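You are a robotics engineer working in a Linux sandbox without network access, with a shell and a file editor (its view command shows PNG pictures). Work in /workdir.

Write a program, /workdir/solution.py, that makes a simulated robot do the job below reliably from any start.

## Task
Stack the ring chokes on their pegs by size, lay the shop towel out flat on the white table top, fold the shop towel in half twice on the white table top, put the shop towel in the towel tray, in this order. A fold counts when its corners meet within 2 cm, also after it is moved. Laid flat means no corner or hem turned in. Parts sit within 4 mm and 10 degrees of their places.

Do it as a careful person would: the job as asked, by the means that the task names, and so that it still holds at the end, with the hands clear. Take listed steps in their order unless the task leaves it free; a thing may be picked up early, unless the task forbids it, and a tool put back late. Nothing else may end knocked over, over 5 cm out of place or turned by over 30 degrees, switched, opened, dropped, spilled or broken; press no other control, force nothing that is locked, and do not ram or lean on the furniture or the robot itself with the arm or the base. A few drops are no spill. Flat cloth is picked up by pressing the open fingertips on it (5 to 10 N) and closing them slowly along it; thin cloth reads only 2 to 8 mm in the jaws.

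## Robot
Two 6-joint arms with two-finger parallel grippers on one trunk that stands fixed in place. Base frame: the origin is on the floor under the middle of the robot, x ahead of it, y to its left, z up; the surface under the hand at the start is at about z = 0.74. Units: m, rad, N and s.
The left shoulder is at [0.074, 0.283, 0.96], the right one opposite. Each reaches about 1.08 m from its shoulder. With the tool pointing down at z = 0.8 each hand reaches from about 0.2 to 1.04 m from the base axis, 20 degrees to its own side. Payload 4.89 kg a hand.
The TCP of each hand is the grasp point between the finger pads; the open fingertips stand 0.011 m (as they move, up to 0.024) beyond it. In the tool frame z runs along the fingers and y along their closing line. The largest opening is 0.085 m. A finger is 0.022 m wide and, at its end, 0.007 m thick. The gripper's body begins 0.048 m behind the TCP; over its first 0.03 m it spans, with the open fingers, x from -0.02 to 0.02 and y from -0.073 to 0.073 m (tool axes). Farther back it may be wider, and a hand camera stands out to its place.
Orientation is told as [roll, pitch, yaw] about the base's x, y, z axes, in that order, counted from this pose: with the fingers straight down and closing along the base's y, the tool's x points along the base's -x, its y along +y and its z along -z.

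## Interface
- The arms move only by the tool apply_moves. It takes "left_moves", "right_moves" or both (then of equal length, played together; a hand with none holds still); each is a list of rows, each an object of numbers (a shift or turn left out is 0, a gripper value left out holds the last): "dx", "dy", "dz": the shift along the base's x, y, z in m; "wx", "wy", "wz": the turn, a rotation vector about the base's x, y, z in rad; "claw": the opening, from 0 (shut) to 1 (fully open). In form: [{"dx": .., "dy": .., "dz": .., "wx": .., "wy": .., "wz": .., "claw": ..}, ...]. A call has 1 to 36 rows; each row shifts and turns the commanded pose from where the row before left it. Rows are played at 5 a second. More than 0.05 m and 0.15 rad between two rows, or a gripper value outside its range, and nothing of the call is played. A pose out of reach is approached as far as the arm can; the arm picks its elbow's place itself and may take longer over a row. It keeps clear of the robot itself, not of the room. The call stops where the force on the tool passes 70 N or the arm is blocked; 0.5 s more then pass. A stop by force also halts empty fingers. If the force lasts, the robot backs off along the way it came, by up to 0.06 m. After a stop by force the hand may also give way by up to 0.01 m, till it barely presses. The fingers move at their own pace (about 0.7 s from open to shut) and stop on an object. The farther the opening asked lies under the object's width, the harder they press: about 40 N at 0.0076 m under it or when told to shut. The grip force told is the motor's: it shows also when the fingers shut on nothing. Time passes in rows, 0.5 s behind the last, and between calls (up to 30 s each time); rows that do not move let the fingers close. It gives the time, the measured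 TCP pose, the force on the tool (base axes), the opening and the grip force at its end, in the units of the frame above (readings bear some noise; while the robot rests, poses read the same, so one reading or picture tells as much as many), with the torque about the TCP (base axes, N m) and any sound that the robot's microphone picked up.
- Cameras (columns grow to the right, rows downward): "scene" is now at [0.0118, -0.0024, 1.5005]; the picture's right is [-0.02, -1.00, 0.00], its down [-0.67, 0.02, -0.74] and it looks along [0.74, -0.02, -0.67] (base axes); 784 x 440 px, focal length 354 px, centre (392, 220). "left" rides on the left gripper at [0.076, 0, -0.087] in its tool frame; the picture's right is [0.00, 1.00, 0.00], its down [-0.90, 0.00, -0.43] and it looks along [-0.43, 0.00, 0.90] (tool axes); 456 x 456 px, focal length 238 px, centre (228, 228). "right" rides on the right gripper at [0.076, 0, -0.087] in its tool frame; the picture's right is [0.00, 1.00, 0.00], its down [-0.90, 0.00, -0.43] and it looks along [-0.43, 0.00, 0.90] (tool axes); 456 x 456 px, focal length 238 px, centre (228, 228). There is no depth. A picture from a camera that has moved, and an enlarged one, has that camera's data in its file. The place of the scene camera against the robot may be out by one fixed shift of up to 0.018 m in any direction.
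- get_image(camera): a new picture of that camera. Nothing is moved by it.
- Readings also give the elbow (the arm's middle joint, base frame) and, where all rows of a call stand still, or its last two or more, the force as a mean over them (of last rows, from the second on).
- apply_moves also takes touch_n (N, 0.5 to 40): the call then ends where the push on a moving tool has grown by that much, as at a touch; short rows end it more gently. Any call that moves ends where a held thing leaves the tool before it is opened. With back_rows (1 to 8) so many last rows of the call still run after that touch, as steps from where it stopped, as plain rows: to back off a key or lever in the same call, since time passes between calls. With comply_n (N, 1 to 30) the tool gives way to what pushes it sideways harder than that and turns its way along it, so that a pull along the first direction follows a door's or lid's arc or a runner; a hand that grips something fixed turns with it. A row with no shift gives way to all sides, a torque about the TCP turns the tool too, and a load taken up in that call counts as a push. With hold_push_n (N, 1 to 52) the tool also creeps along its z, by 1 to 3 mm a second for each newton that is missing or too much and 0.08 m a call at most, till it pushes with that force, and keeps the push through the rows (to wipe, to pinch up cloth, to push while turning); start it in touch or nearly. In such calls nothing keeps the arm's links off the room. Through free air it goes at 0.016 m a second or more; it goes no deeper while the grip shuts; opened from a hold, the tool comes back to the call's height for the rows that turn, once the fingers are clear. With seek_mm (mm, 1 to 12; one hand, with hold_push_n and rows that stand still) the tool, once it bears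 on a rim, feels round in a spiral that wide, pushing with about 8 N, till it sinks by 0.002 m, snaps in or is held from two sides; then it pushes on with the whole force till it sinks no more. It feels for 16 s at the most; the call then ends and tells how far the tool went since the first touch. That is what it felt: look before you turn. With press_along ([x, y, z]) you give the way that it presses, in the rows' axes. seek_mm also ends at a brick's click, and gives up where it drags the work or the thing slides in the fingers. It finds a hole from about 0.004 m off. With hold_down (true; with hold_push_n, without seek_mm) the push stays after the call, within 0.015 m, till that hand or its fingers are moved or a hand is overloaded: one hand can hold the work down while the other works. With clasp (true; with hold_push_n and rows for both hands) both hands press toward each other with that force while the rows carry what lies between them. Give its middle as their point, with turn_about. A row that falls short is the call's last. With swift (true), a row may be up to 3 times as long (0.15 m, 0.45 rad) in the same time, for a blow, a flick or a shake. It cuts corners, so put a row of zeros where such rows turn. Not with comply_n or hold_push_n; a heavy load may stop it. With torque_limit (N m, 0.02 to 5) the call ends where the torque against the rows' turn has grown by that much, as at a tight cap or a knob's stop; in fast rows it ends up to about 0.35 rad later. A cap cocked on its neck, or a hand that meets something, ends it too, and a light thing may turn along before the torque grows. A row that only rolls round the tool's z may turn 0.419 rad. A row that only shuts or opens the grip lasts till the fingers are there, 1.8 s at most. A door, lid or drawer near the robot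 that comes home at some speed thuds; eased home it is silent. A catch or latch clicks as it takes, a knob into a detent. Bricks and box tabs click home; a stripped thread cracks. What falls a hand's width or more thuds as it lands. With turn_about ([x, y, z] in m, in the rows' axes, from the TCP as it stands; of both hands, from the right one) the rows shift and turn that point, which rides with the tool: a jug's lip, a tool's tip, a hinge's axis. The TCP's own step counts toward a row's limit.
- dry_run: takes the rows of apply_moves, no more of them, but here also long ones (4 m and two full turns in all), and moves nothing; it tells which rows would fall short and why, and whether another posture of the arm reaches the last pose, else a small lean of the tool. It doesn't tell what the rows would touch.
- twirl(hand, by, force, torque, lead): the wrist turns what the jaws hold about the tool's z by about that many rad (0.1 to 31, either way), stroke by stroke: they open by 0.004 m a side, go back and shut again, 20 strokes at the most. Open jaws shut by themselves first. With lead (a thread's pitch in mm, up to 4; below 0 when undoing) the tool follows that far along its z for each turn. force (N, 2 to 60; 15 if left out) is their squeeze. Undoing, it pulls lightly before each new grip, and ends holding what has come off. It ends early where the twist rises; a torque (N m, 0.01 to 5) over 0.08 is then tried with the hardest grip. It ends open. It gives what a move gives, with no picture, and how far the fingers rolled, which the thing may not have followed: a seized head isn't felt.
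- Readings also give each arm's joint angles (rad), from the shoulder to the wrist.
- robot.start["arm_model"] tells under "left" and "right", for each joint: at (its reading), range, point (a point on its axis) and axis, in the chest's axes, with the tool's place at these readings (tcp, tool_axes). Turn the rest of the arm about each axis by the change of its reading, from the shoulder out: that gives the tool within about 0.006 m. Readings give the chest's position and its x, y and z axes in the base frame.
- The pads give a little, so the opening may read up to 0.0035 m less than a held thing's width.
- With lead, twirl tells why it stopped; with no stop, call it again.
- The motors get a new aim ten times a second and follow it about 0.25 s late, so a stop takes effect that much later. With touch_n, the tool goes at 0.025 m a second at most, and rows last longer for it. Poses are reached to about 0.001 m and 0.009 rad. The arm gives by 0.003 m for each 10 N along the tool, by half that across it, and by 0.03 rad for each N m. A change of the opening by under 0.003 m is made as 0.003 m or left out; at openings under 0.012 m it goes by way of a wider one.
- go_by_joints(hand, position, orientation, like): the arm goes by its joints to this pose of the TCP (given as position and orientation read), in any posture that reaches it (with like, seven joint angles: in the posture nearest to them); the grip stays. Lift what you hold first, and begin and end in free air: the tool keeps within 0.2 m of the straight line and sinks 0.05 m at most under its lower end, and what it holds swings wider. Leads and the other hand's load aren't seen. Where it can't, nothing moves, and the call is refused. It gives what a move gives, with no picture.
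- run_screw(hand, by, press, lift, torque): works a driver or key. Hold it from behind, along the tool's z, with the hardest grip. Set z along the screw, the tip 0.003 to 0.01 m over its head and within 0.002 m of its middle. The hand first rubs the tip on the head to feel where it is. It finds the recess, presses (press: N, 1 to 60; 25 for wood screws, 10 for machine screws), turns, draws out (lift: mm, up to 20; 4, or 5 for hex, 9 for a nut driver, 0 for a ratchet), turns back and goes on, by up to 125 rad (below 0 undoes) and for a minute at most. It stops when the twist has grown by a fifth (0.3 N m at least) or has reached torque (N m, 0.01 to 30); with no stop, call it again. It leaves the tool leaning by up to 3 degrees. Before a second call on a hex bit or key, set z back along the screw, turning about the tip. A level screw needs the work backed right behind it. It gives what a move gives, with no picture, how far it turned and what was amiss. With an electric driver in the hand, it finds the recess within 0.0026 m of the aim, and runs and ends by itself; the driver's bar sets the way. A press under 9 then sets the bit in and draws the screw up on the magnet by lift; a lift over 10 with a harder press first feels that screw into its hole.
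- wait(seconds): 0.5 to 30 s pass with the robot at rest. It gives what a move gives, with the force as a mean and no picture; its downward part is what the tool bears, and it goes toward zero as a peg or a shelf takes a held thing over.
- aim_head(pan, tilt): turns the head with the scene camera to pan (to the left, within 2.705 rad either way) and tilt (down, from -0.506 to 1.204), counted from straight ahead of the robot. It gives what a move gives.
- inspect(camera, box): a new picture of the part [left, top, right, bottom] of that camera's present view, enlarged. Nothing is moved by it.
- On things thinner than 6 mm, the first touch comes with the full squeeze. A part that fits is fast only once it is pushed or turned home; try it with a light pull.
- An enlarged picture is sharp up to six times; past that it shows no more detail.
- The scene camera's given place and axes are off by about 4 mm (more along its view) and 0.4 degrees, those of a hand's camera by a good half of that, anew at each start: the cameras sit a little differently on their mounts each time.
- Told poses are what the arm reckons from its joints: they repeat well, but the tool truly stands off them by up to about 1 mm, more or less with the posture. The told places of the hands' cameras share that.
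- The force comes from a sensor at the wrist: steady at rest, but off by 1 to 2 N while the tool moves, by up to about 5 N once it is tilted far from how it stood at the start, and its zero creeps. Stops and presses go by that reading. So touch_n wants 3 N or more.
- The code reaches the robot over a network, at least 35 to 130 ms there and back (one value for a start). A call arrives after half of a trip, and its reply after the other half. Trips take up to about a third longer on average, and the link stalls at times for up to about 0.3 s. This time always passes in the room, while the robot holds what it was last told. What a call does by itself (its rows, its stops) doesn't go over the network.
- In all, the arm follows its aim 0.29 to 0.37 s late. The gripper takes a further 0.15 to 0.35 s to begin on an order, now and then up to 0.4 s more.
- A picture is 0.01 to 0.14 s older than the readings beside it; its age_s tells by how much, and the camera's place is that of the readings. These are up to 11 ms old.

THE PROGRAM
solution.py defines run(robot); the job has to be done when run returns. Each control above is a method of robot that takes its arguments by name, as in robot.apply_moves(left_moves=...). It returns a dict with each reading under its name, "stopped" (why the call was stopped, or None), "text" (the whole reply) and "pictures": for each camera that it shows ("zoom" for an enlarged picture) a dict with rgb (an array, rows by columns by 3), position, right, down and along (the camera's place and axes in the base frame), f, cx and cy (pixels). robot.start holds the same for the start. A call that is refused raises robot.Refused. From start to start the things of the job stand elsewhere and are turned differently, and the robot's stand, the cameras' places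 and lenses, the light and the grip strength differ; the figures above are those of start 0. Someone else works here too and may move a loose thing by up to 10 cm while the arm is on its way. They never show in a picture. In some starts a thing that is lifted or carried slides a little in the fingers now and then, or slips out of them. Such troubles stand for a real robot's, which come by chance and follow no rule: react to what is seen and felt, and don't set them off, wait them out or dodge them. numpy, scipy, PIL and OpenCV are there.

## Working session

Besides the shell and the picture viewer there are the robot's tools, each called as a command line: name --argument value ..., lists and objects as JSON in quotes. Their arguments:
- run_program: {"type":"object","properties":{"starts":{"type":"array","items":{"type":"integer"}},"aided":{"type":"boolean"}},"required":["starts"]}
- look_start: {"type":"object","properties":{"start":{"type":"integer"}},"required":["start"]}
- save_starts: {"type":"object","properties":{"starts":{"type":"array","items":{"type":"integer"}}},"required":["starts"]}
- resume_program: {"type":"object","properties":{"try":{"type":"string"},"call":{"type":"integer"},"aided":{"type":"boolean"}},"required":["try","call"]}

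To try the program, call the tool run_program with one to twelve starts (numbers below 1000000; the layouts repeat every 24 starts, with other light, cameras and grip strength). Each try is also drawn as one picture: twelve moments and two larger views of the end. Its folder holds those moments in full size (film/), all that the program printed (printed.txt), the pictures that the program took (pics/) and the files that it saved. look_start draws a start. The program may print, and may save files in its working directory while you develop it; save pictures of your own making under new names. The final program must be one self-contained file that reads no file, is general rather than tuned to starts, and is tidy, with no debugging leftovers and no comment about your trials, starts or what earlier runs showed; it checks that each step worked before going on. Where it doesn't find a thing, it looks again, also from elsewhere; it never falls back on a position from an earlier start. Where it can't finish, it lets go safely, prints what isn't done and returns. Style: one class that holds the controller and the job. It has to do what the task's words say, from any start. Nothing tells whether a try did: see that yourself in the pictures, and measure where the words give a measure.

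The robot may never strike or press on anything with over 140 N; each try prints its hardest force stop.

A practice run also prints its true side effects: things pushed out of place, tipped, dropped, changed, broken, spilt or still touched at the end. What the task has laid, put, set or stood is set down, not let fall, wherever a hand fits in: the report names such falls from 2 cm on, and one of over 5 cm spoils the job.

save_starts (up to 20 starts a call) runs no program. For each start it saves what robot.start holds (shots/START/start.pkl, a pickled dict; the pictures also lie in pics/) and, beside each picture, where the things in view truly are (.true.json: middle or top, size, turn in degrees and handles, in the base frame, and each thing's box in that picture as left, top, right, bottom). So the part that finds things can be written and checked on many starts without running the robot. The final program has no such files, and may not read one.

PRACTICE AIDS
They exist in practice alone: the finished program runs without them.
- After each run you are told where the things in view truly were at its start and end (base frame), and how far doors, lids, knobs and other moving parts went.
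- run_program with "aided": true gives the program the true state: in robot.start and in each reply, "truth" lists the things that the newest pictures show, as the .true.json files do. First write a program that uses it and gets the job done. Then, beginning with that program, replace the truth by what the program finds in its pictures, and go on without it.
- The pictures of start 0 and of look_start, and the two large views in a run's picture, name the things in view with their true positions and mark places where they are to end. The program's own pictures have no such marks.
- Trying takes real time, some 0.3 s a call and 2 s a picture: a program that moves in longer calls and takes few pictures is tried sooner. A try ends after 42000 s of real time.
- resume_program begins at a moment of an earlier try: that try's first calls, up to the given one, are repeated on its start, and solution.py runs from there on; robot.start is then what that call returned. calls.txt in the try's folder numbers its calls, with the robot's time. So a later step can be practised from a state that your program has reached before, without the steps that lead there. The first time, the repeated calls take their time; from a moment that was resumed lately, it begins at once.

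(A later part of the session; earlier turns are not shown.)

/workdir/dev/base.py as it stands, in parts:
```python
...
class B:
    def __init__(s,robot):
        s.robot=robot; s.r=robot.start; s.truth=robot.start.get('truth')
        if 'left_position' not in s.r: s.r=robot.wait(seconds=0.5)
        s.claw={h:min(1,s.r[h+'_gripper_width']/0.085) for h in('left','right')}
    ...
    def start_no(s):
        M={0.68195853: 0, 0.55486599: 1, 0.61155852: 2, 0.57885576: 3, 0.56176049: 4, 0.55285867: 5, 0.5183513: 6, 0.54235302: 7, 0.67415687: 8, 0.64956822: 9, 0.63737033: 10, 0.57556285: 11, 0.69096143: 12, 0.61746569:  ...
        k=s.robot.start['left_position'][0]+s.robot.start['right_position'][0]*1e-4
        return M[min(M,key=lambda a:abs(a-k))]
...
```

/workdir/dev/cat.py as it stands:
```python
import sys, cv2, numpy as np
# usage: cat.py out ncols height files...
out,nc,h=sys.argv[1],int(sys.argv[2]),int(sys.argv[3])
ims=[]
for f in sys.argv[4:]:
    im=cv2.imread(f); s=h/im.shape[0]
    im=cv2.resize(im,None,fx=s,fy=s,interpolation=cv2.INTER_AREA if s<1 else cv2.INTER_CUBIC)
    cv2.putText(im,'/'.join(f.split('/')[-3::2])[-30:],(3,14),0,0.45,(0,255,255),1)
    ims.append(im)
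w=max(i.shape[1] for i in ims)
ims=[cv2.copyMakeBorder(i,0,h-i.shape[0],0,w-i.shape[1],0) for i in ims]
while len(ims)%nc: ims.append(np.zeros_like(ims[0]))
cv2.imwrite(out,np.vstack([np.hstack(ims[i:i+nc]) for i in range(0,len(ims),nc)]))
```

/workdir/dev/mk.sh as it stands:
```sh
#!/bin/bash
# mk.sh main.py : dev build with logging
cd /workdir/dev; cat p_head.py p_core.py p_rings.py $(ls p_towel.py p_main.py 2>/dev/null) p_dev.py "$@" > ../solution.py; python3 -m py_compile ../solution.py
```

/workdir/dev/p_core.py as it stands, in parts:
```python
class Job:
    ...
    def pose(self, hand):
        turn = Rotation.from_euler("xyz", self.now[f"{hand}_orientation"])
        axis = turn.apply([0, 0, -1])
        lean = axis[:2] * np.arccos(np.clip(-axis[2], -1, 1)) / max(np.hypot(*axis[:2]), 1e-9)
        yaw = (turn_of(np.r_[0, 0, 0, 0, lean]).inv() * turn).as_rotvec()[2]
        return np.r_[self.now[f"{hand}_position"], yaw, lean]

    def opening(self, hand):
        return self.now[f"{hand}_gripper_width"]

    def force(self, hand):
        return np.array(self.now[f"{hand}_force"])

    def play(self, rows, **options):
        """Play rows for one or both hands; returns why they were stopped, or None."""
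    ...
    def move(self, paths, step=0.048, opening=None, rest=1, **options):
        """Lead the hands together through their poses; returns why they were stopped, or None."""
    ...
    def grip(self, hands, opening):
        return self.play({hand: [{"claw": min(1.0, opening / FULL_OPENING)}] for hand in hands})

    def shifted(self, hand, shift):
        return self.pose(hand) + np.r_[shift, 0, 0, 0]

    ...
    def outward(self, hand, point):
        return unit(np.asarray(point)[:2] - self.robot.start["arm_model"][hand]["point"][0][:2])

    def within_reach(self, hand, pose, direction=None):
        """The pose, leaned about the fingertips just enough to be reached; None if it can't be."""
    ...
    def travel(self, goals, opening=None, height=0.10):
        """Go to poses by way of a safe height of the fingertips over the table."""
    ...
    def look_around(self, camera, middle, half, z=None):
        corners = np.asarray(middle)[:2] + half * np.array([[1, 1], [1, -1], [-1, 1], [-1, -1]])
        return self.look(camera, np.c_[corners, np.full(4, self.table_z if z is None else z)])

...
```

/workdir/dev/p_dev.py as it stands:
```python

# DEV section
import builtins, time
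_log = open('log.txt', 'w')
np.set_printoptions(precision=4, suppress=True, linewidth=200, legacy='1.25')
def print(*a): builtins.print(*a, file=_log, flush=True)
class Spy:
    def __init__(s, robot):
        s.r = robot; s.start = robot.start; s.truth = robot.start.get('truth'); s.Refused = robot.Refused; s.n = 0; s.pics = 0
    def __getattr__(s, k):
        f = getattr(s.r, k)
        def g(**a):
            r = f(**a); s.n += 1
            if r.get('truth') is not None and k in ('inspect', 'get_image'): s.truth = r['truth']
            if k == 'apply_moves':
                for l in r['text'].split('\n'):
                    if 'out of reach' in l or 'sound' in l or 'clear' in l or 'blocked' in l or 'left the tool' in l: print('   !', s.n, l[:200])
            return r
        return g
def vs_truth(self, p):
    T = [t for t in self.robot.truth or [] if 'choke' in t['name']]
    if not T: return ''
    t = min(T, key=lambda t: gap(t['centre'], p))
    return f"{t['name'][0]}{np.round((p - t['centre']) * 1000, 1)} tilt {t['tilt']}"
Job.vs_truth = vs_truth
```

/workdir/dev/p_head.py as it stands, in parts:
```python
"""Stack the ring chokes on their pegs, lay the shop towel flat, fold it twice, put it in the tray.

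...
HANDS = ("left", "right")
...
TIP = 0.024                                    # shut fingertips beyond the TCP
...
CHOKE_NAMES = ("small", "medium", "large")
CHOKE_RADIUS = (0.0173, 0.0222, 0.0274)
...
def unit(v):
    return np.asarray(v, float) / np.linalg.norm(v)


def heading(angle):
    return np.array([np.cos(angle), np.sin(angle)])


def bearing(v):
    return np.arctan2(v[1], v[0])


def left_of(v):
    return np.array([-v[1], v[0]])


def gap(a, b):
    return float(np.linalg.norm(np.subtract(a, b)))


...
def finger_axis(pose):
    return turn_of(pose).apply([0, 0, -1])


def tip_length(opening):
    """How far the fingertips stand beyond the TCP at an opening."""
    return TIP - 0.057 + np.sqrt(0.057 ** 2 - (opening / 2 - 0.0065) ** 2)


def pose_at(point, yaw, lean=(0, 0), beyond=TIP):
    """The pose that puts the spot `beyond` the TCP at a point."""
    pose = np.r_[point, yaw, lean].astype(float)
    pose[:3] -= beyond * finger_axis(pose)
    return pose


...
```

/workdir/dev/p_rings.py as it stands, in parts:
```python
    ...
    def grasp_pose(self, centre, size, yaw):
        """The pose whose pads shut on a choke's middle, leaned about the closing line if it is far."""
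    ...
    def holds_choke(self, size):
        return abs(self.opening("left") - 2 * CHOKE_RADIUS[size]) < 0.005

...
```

```bash
cd /workdir && for s in 4 23 1 18 15 31 50 53; do echo == $s; grep -E 'LOST|blocked|seek|!|free|ERR|^end' runs/009_start$s/log.txt | cut -c1-230; grep -o 'xy=array([^)]*)' runs/009_start$s/log.txt | tr '\n' ' '; echo; awk '/in hand/{print $3,$4,$5,$6,$7,$8,$9,$10,$11,$12}' runs/009_start$s/log.txt | tr '\n' '|' | cut -c1-420; echo; done; grep survey runs/009_start23/log.txt
```

```text
== 4
  seek t: 109.5 stopped in row 2 (left hand): it sank and bears again, or is held from two sides; the commanded pose is now the measured one -9.793353871023758e-05
  seek t: 152.5 None -0.0004990384983981633
  seek t: 203.4 None 0.0022991395914392365
  seek t: 270.0 stopped in row 2 (left hand): it sank and bears again, or is held from two sides; the commanded pose is now the measured one -0.00039923251687590255
  seek t: 344.2 stopped in row 2 (left hand): it sank and bears again, or is held from two sides; the commanded pose is now the measured one -0.0010982204933710493
end 354.9 1033.9851207733154 202
xy=array([0.919 , 0.1792]) xy=array([0.9188, 0.2388]) xy=array([0.9184, 0.3085]) 
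[ 0.1 0.3 -0. ] 0.77 m[-0.2 0.4 0.4] tilt|[ 0.6 0.9 -0. ] 0.81 s[ 0.1 -0.5 0.1]|[-0.7 1. -0. ] 0.98 l[0.2 0.3 0.9] tilt 0|[-0.4 0.7 0. ] 0.88 s[-0.1 0.6 0.4] tilt 0|[0.1 0.8 0. ] 0.98 s[0.4 0.4 1. ] tilt|[-0.7 0.9 0. ] 0.96 m[0.6 0.7 1.5] tilt 0|[-0.8 0.6 0. ] 0.98 l[0.1 1. 1. ] tilt|[-0.2 0.6 -0. ] 0.94 l[0.5 0.2 0.9] tilt 0|[ 1.1 -1.2 -0.2] 0.88 m[0.3 0.6 0.5] tilt 0|

== 23
  seek t: 200.8 None -0.0001001987325219833
  seek t: 260.3 stopped in row 2 (left hand): it sank and bears again, or is held from two sides; the commanded pose is now the measured one -0.000500000000000056
free [0.8935 0.1135] [-0.7071  0.7071]
end 297.8 871.5876562595367 164
xy=array([0.9194, 0.229 ]) xy=array([0.9193, 0.2883]) xy=array([0.9188, 0.3575]) 
[-1.1 1. 0. ] 0.67 m[ 0. -0.9 0.1] tilt|[-0.8 0.9 -0. ] 0.88 s[ 0.7 -0.8 0.7] tilt|[-0.6 0.6 -0. ] 0.81 s[-0.5 -1.3 0.6] tilt 0|[-1.5 0.6 0. ] 0.94 m[-0.1 -0.7 0.3] tilt 0|[-1.6 0.5 -0. ] 0.98 l[-0.3 -0.8 0.4] tilt 0|[-1.4 0.7 -0. ] 0.88 s[-0.4 -0.8 0.4] tilt 0|[-1.3 0.5 -0. ] 0.9 l[ 0.6 -0.6 0.2] tilt|[-1.8 0.6 -0. ] 0.81 m[ 0.3 -0.8 0.6] tilt|

== 1
   ! 46 stopped in row 5 (left hand): the held thing left the tool; the commanded pose is now the measured one
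  LOST
  seek t: 137.3 stopped in row 2 (left hand): it sank and bears again, or is held from two sides; the commanded pose is now the measured one -0.00040045501385921334
   ! 159 stopped in row 7 (left hand): the held thing left the tool; the commanded pose is now the measured one
  LOST
free [0.7073 0.0356] [0.3827 0.9239]
end 322.9 900.5689790248871 195
xy=array([0.9208, 0.1791]) xy=array([0.9209, 0.239 ]) xy=array([0.921 , 0.3087]) 
[-0.7 0.1 -0. ] 0.96 m[-0.1 -0.8 1.4] tilt 0|[-0.8 -0.3 0. ] 0.88 l[ 0.3 -0.3 1.3] tilt|[-0. -0.3 -0. ] 0.96 m[ 0.4 -0.6 1.1] tilt|[-0.6 -0. -0. ] 0.94 s[ 0.5 -0. 1.2] tilt|[-0.2 -0.3 -0. ] 0.98 s[ 0.4 -0.3 1. ]|[-0.7 -0.1 0. ] 0.98 l[0.9 0.2 0.9] tilt 0|[-0.6 -0.1 -0. ] 0.96 m[ 0.5 -0.2 1.1] tilt|[-0.8 -0.4 -0. ] 0.98 l[-0.1 -0.6 1.3] tilt 0|[-0.8 -0. -0. ] 0.94 s[ 0.4 -0.1 1.7] tilt|

== 18
  seek t: 96.3 stopped in row 2 (left hand): it sank and bears again, or is held from two sides; the commanded pose is now the measured one -0.0008013965470521356
  seek t: 289.0 None -0.004098432825099807
end 300.0 877.7584290504456 169
xy=array([0.9203, 0.1787]) xy=array([0.9203, 0.2385]) xy=array([0.9197, 0.3082]) 
[-1.1 -0.3 0. ] 0.88 l[-0.4 0.2 0.1] tilt 0|[-0.3 -0.2 -0. ] 0.92 m[-0.3 -1. 0.8] tilt 0|[-1.2 -0.6 -0. ] 0.83 s[-0.1 0. 0.7] tilt 0|[ 0. -0.4 -0. ] 0.9 l[ 0. -1.2 0.4]|[-0. -0.5 -0. ] 0.83 m[-0.4 -0.6 1. ] tilt|[ 0.1 -0.6 -0. ] 0.85 s[-0.3 -0.4 0.7] tilt|[-0.5 -0.6 -0. ] 0.92 l[ 0.3 -0.2 0.3] tilt|[-0.1 -0.3 -0. ] 0.79 s[ 0.4 -0.9 0.4] tilt|[-0.4 -0.4 0. ] 0.85 m[-0.4 -0.6 -0.1] tilt 0|

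== 15
ERR the pegs could not be measured
end 73.3 193.5815999507904 39


== 31
   ! 84 stopped in row 5 (left hand): the held thing left the tool; the commanded pose is now the measured one
  LOST
  seek t: 193.8 stopped in row 2 (left hand): it sank and bears again, or is held from two sides; the commanded pose is now the measured one -0.00030000445045774704
  seek t: 308.5 None -0.0015997993732328464
end 319.5 921.4223790168762 179
xy=array([0.9188, 0.1792]) xy=array([0.9188, 0.2386]) xy=array([0.9186, 0.3082]) 
[-0. 1. -0.] 0.92 m[-0.3 -0. 0.5] tilt 0 |[ 0. 0.9 -0. ] 0.75 s[-0.5 -0. 0. ]|[0.1 0.9 0. ] 1.0 l[-0.5 -0.4 1. ] tilt|[-0.6 0.9 -0. ] 0.98 l[-0.4 0.8 -0.1] tilt 0|[-0.1 0.8 -0. ] 0.92 s[-0.6 0.2 0.8] tilt 0|[-0.3 1.2 -0. ] 0.98 m[-0.4 0.4 0.7] tilt 0|[-0.6 1. 0. ] 0.98 s[0.1 0.6 0.6] tilt 0|[-0.6 1. 0. ] 0.96 m[-0.8 1. 0.2] tilt 0|[-0.1 1.1 0. ] 1.0 l[-0.5 0.6 0.2] tilt 0|

== 50
  seek t: 93.4 stopped in row 2 (left hand): it sank and bears again, or is held from two sides; the commanded pose is now the measured one -0.0002998933856289687
  seek t: 139.1 stopped in row 2 (left hand): it sank and bears again, or is held from two sides; the commanded pose is now the measured one -5.207726508915655e-07
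  seek t: 207.2 stopped in row 2 (left hand): it sank and bears again, or is held from two sides; the commanded pose is now the measured one -0.000500000000000056
end 276.9 786.6465513706207 167
xy=array([0.92  , 0.1781]) xy=array([0.9199, 0.2396]) xy=array([0.9196, 0.3115]) 
[ 1.3 -1. 0. ] 0.85 l[-0.9 0.5 0.9] tilt|[ 1.8 -0.8 0. ] 0.98 m[0.1 0.5 0.2] tilt|[ 1.4 -0.5 0. ] 0.94 s[0.3 0.6 0.6] tilt|[ 1.2 -0.6 -0. ] 1.0 m[-0.5 1.5 0.7] tilt|[ 1.3 -0.3 -0. ] 0.9 s[0.4 0.4 0.6] tilt|[ 1.1 -0.6 0. ] 0.98 l[-0.6 0.6 0.8] tilt|[ 1.8 -0.6 -0. ] 0.96 l[0.1 0.9 0.6] tilt|[ 1.4 -0.7 -0. ] 0.92 m[-0.8 0.4 0. ]|[ 1.9 -0.7 0. ] 0.83 s[-0.4 0.1 0.1] tilt|

== 53
  seek t: 151.1 stopped in row 2 (left hand): it sank and bears again, or is held from two sides; the commanded pose is now the measured one 7.330358816615146e-07
  seek t: 206.0 stopped in row 2 (left hand): it sank and bears again, or is held from two sides; the commanded pose is now the measured one -0.0005998443962315081
   ! 176 stopped in row 5 (left hand): the held thing left the tool; the commanded pose is now the measured one
  LOST
end 326.8 918.1241207122803 196
xy=array([0.9202, 0.1792]) xy=array([0.9205, 0.2401]) xy=array([0.9209, 0.3112]) 
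[ 1.3 -1. -0. ] 0.85 m[-0.3 0.6 0.3] tilt|[ 0.5 -0.7 0. ] 0.85 s[0.2 1.2 0.5] tilt|[ 0.4 -0.7 0. ] 0.92 l[-0. 0.7 0.8] tilt|[ 1. -0.9 0. ] 0.88 s[0.2 1. 0.3] tilt|[ 0.9 -1.1 -0. ] 0.94 l[-0.5 0.2 0.2] tilt|[ 0.5 -0.6 0. ] 0.9 m[-0.3 0.7 0.8] tilt|[ 1.2 -0.8 0. ] 0.92 l[-0.3 -0.1 0.6] tilt|[ 1.3 -1. 0. ] 0.88 m[-0.5 0. 0.5] tilt|[ 1. -0.7 -0. ] 0.88 s[0.4 0.5 0.8] tilt|

survey [(2, 1.0, 'l[-1.  -1.7  0.3] tilt 0'), (2, 1.0, 'l[-0.5 -0.8  0.3] tilt 0'), (1, 1.0, 'm[ 0.3 -0.8  0.3] tilt 0'), (1, 0.96, 'm[-2.4 -0.6  0.3] tilt 0'), (1, 0.98, 'm[-0.2  1.6  0.3] tilt 0'), (0, 0.98, 's[0.4 0.5 0.8] tilt 0'), (0, 1.0, 's[-1.2 -1.4  0.8] tilt 0'), (0, 1.0, 's[-1.2 -0.   0.8] tilt 0'), (1, 0.46, 'l[-3.5  7.5 -0.7] tilt 0')]
survey []
```

```bash
cd /workdir && python3 dev/cat.py dev/v.png 7 230 $(ls runs/009_start15/pics/*zoom.png | tail -7) $(ls runs/009_start23/pics/*zoom.png | tail -2)
```

```text
(no output)
```

View /workdir/dev/v.png

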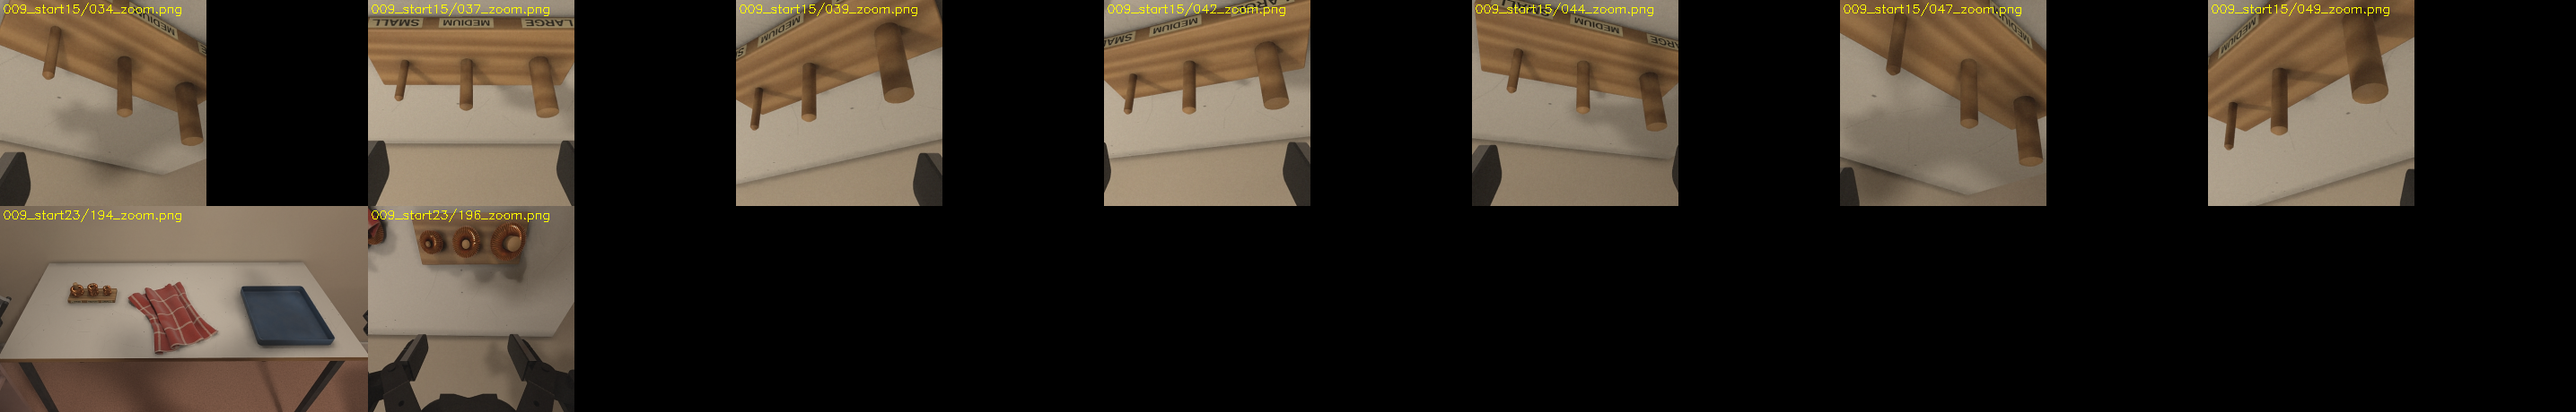

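```bash
cd /workdir
python3 dev/cat.py dev/v.png 4 270 $(for s in 16 6; do ls runs/006_start$s/pics/*zoom.png | head -8; done); cat runs/006_start16/log.txt | cut -c1-250
```

```text
 {'centre': [0.844, -0.107, 0.746], 'top_z': 0.764, 'own_corners': [[0.65, -0.038, 0.741], [0.718, -0.265, 0.741], [1.038, -0.185, 0.741], [0.98, 0.021, 0.741]], 'lies_open': 0.45}
down left t 6.2 [0.6719, -0.0216, 0.7642] [0.007, -0.005, -1.325] F [-1.2, 1.8, 9.2] w 0.0388 g 1.7
down right t 6.2 [0.7261, -0.2506, 0.7638] [-0.005, -0.002, 1.812] F [1.0, -0.8, 8.5] w 0.0388 g 1.5
shut left t 10.0 [0.672, -0.0213, 0.7662] [0.004, 0.0, -1.321] F [0.1, 1.2, 7.6] w 0.0072 g 37.9
shut right t 10.0 [0.7257, -0.251, 0.7655] [-0.004, -0.002, 1.819] F [1.5, -0.5, 7.2] w 0.0025 g 40.9
 left t 13.8 [0.9229, 0.075, 1.0834] [0.779, 0.002, -1.576] F [0.6, -2.5, -0.5] w 0.0029 g 18.7
 right t 13.8 [0.9224, -0.3145, 1.0833] [-0.78, -0.004, 1.565] F [-0.1, -1.7, -3.4] w 0.0025 g 41.3
hang {'centre': [0.95, -0.118, 0.92], 'top_z': 1.077, 'own_corners': [[0.938, 0.079, 1.045], [0.934, -0.327, 1.072], [0.923, -0.316, 0.762], [0.934, 0.081, 0.748]], 'lies_open': 0.12}
 left t 19.3 [0.6085, 0.0745, 0.7706] [0.789, 0.0, -1.567] F [0.9, -1.9, -0.4] w 0.0029 g 18.8
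 right t 19.3 [0.6089, -0.3156, 0.7704] [-0.785, 0.007, 1.576] F [0.8, -2.0, -2.9] w 0.0025 g 40.6
laid {'centre': [0.772, -0.115, 0.745], 'top_z': 0.77, 'own_corners': [[0.609, 0.085, 0.741], [0.631, -0.322, 0.741], [0.931, -0.302, 0.741], [0.944, 0.106, 0.747]], 'lies_open': 0.87}
down left t 31.7 [0.6204, 0.0738, 0.7653] [0.009, 0.002, -1.499] F [0.1, 0.9, 8.6] w 0.0384 g 1.1
down right t 31.7 [0.6397, -0.3087, 0.7652] [-0.005, -0.002, 1.635] F [-0.1, -0.5, 4.0] w 0.0384 g 0.0
shut left t 39.5 [0.6204, 0.0732, 0.7667] [0.003, -0.002, -1.501] F [1.1, 0.5, 7.0] w 0.0029 g 18.9
shut right t 39.5 [0.6404, -0.3086, 0.767] [-0.005, -0.007, 1.635] F [0.7, -0.9, 6.4] w 0.0025 g 14.5
hang {'centre': [0.955, -0.132, 0.945], 'top_z': 1.087, 'own_corners': [[0.94, 0.1, 1.065], [0.931, -0.313, 1.023], [0.954, -0.344, 0.793], [0.97, 0.077, 0.765]], 'lies_open': 0.17}
laid {'centre': [0.748, -0.132, 0.743], 'top_z': 0.762, 'own_corners': [[0.605, 0.115, 0.753], [0.656, -0.308, 0.743], [0.898, -0.351, 0.741], [0.929, 0.078, 0.746]], 'lies_open': 0.92}
down left t 61.2 [0.9181, 0.0664, 0.7658] [0.003, -0.245, -1.223] F [0.0, 1.7, 8.3] w 0.0391 g 0.8
down right t 61.2 [0.8905, -0.3376, 0.7637] [0.003, -0.002, 1.393] F [-0.4, -0.5, 5.4] w 0.0384 g 0.4
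shut left t 70.2 [0.9181, 0.0657, 0.7671] [0.005, -0.246, -1.223] F [-0.9, 0.7, 6.8] w 0.0 g 1.4
shut right t 70.2 [0.8899, -0.3375, 0.7652] [-0.004, 0.002, 1.394] F [-1.4, -0.5, 7.1] w 0.0021 g 40.7
 left t 75.2 [0.5977, 0.1016, 0.7692] [0.785, -0.002, -1.564] F [1.1, -1.8, 0.1] w 0.0 g 0.1
 right t 75.2 [0.653, -0.2985, 0.7689] [-0.78, -0.005, 1.569] F [0.5, -2.9, -2.5] w 0.0021 g 41.0
fold1 {'centre': [0.729, -0.136, 0.745], 'top_z': 0.773, 'own_corners': [[0.612, 0.115, 0.748], [0.656, -0.308, 0.741], [0.661, -0.327, 0.763], [0.923, 0.005, 0.752]], 'lies_open': 0.68}
down right t 88.8 [0.8409, 0.0193, 0.7794] [0.009, -0.005, -0.279] F [1.2, 0.1, 8.0] w 0.0391 g 1.9
shut right t 96.8 [0.841, 0.0189, 0.7827] [0.007, -0.003, -0.279] F [0.4, -1.2, 7.2] w 0.0025 g 11.9
 right t 103.0 [0.7359, -0.3382, 0.7779] [0.783, -0.003, -0.279] F [-3.7, -0.7, 6.3] w 0.0021 g 12.2
fold2 {'centre': [0.72, -0.23, 0.749], 'top_z': 0.775, 'own_corners': [[0.753, -0.121, 0.749], [0.657, -0.307, 0.742], [0.651, -0.314, 0.765], [0.817, -0.307, 0.77]], 'lies_open': 0.3}
real 736.4643797874451
```

View /workdir/dev/v.png

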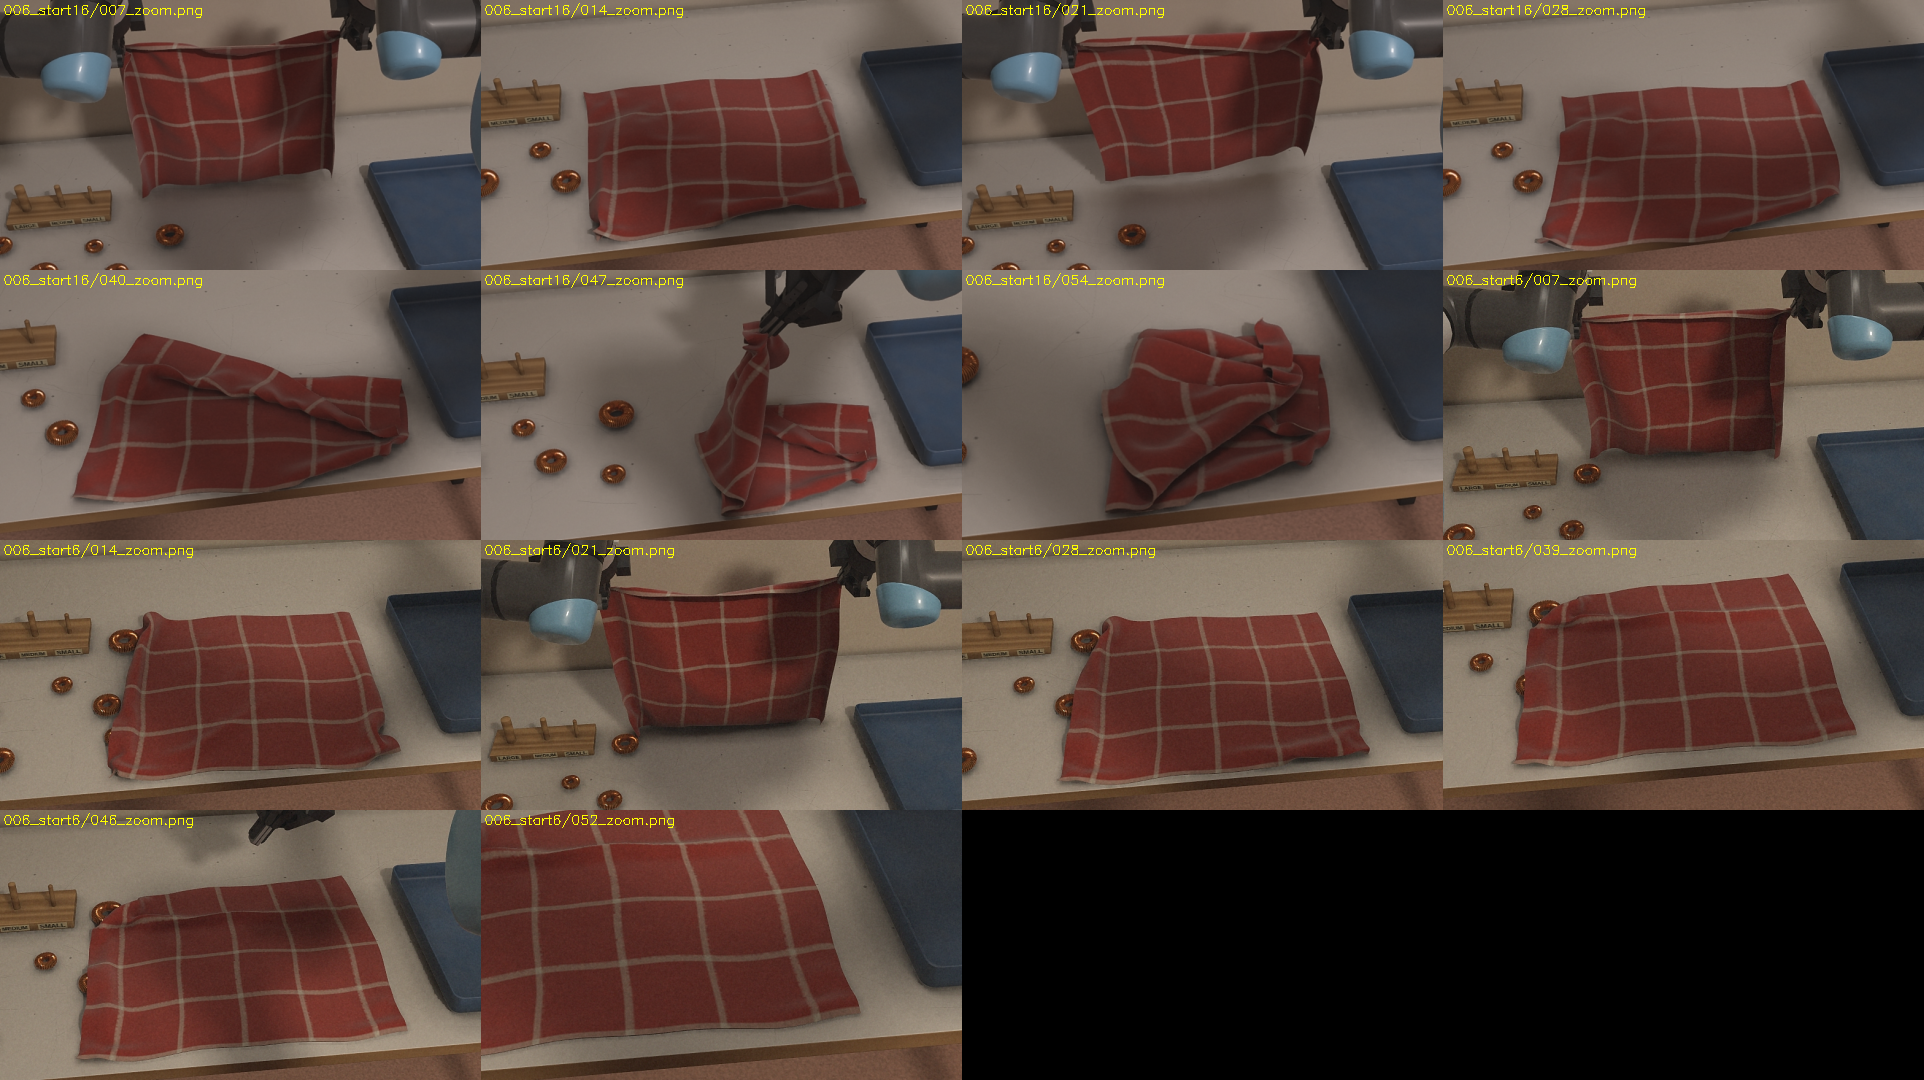

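```bash
cd /workdir && cat > dev/x_base.py <<'E'

d = np.radians
def start_no(job):
    M={0.68195853: 0, 0.55486599: 1, 0.61155852: 2, 0.57885576: 3, 0.56176049: 4, 0.55285867: 5, 0.5183513: 6, 0.54235302: 7, 0.67415687: 8, 0.64956822: 9, 0.63737033: 10, 0.57556285: 11, 0.69096143: 12, 0.61746569: 13, 0.67575349: 14, 0.57746182: 15, 0.55845132: 16, 0.55236207: 17, 0.59376589: 18, 0.53375754: 19, 0.52436469: 20, 0.60935282: 21, 0.51826973: 22, 0.5137521: 23}
    s=job.robot.start; k=s['left_position'][0]+s['right_position'][0]*1e-4
    return M[min(M,key=lambda a:abs(a-k))]
class X(Job):
    def setup(s):
        s.n = start_no(s); s.dy = 0.05 if s.n in (15, 17, 23) else 0
        s.table = np.array([[0.6, -0.77 + s.dy], [1.18, 0.51 + s.dy]]); s.table_z = 0.74
        s.now = s.robot.aim_head(pan=0.0, tilt=0.75)
        s.scene = s.robot.get_image(camera="scene")["pictures"]["scene"]
        s.T0 = time.time()
    def clear_rings(s):
        R = [t for t in s.robot.start['truth'] if 'choke' in t['name']]
        P = [np.array(t['centre']) for t in R]
        spots = [np.array([x, y + s.dy]) for y in (0.48, 0.42, 0.36, 0.3) for x in (0.63, 0.69, 0.75, 0.81, 0.87, 0.93)]
        for i, t in enumerate(R):
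            c = P[i]
            if c[1] > 0.165 + s.dy: continue
            size = CHOKE_NAMES.index(t['name'].split()[0])
            spot = next(p for p in spots if min(gap(p, q[:2]) for q in P) > 0.062 and not (p[0] > 0.84 and p[1] < 0.38 + s.dy))
            g = s.grasp_pose(c, size, np.pi / 2 if c[0] < .83 or c[1] < .09 + s.dy else 0.0)
            for k in range(2):
                s.travel({'left': g + (0, 0, .03, 0, 0, 0)}, opening=2 * CHOKE_RADIUS[size] + 0.012, height=0.04)
                s.move({'left': [g]}); s.grip(['left'], 0)
                if s.holds_choke(size): break
            e = np.r_[spot, g[2] + 0.004, g[3:]]
            s.move({'left': [g + (0, 0, .035, -0, 0, 0), np.r_[0.78, g[1], g[2] + .035, g[3:]], e + (0, 0, .035, 0, 0, 0), e]}); s.grip(['left'], 2 * CHOKE_RADIUS[size] + 0.008)
            P[i] = np.r_[spot, c[2]]
    def towel(s): return next(t for t in s.robot.truth if t['name'] == 'shop towel')
    def corners(s): return np.array(s.towel()['own_corners'])
    def shot(s, tag, c=None, half=0.27, z=None):
        c = (0.78, -0.13 + s.dy) if c is None else c
        s.look_around('scene', c, half, z); t = s.towel()
        print(tag, 't', s.now['t'], 'open', t['lies_open'], 'top', t['top_z'], np.round(s.corners() * 1000).astype(int).tolist())
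    def tip(s, h): p = s.pose(h); return p[:3] + TIP * finger_axis(p)
    def st(s, tag, hs=HANDS):
        print(' ', tag, ' '.join(f"{h[0]}: w{s.opening(h)*1000:.1f} g{s.now[h+'_grasp_force']:.0f} F{s.force(h)[2]:.1f} tip{np.round(s.tip(h)*1000).astype(int).tolist()}" for h in hs))
    def yaw_for(s, h, closing):
        y = (bearing(closing) - np.pi / 2) % np.pi
        return y - np.pi if h == 'left' else y
    def pinch(s, G, w=0.04, push=7, n=6, delta=0.0, height=0.05):
        """G: hand -> (xy, inward unit)"""
        goals = {}
        for h, (p, u) in G.items():
            yaw = s.yaw_for(h, u); side = heading(yaw) * np.sign(heading(yaw) @ s.outward(h, p))
            if abs(side @ s.outward(h, p)) < 0.3 and h == 'left': side = heading(yaw) * np.sign(-heading(yaw)[1])
            goals[h] = s.within_reach(h, pose_at(np.r_[p, s.table_z + 0.03], yaw, delta * u), side)
            goals[h][2] -= 0.012
        s.travel(goals, opening=w, height=height)
        s.move({h: [g - (0, 0, 0.012 + TIP - tip_length(w) - 0.011 * np.hypot(*g[4:]), 0, 0, 0)] for h, g in goals.items()}, step=0.006, rest=0)
        s.play({h: [{}] * 4 for h in G}, hold_push_n=push); s.st('down', G)
        s.play({h: [{'claw': float(c)} for c in np.linspace(w / 0.085, 0, n + 1)[1:]] + [{}] for h in G}, hold_push_n=push); s.st('shut', G)
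    def tips(s, W, step=0.03, **k):
        return s.move({h: [pose_at(*w) for w in ws] for h, ws in W.items()}, step=step, **k)
    def release(s, hs, w=0.017, back=0.03):
        s.grip(hs, w)
        s.move({h: [s.shifted(h, -back * finger_axis(s.pose(h)))] for h in hs}, step=0.015, rest=0)
    def away(s):
        s.move({'left': [s.shifted('left', (0, 0, .05)), (0.55, 0.33 + s.dy, 0.93, s.pose('left')[3], 0, 0)], 'right': [s.shifted('right', (0, 0, .05)), (0.55, -0.55 + s.dy, 0.93, s.pose('right')[3], 0, 0)]}, rest=0)
    def pass1(s, xe=0.625):
        t = s.towel(); C = s.corners()[:, :2]; O = np.array(t['corners'])[:, :2]
        e1 = unit(C[2] - C[1]); e2 = left_of(e1); o = O[np.argmin(np.linalg.norm(O - C[0], axis=1))]
        s.pinch({'left': (o + 0.012 * e1 - 0.014 * e2, e1), 'right': (C[1] + 0.012 * e1 + 0.012 * e2, e1)}, w=0.04)
        yc = -0.13 + s.dy; w = 0.195; W = {}
        for h, sg in (('left', 1), ('right', -1)):
            W[h] = [(s.tip(h) + (0, 0, .04), s.pose(h)[3], (0, 0)), ((0.8, yc + sg * 0.16, 0.92), -sg * np.pi / 2, (d(20), 0))] + \
                   [((x, yc + sg * w, z), -sg * np.pi / 2, (d(45), 0)) for x, z in ((0.94, 1.07), (0.93, 1.04), (0.8, 0.92), (0.68, 0.79), (0.65, 0.758), (xe, 0.753))]
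        s.tips(W); s.st('laid'); s.release(HANDS); s.away(); s.shot('pass1')
E
cat > dev/x1.py <<'E'
def run(robot):
    s = X(Spy(robot)); s.setup(); s.clear_rings(); s.pass1()
    P = [('diag', .04, .012, 0), ('diag', .04, .02, 0), ('diag', .05, .02, 0), ('diag', .05, .03, 0), ('diag', .06, .025, 0), ('diag', .04, .012, .08),
         ('hem', .04, .012, 0), ('hem', .05, .02, 0), ('hem', .04, .012, .08), ('diag', .05, .02, .08), ('diag', .06, .015, .05), ('hem', .03, .008, .1)]
    k0 = [3, 6, 8, 10, 12, 16, 15, 17].index(s.n) * 3
    for k in range(5):
        kind, w, c, delta = P[(k0 + k * 5) % 12]
        C = s.corners()[:, :2]; e2 = unit(C[3] - C[2]); e1 = -left_of(e2); G = {}
        for h, i, sg in (('left', 3, 1), ('right', 2, -1)):
            u = unit(-e1 - sg * e2) if kind == 'diag' else -e1
            G[h] = (C[i] + c * u - (kind == 'hem') * sg * 0.012 * e2, u)
        print('TEST', kind, w, c, delta)
        s.pinch(G, w=w, delta=delta); base = {h: s.pose(h) for h in HANDS}
        s.move({h: [s.shifted(h, np.r_[-0.02 * e1, 0.04])] for h in HANDS}, step=0.015)
        s.st('up'); s.shot(' up', (0.93, -0.13 + s.dy), 0.25)
        C2 = s.corners(); print('  corner rel tip', [np.round([(C2[i] - s.tip(h))[:2] @ G[h][1], (C2[i] - s.tip(h))[:2] @ left_of(G[h][1]), (C2[i] - s.tip(h))[2]], 3) * 1000 for h, i in (('left', 3), ('right', 2))])
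        for h in HANDS: s.robot.inspect(camera=h, box=[128, 200, 328, 400])
        s.move({h: [base[h] + (0, 0, 0.003, 0, 0, 0)] for h in HANDS}, step=0.015)
        s.grip(HANDS, w); s.move({h: [s.shifted(h, (-0.0, sg * 0.03, 0.05)), s.shifted(h, (-0.1, sg * 0.14, 0.1))] for h, sg in (('left', 1), ('right', -1))})
        s.shot(' after', (0.85, -0.13 + s.dy), 0.25)
    print('real', time.time() - s.T0)
E
dev/mk.sh x_base.py x1.py
```

```text
(no output)
```

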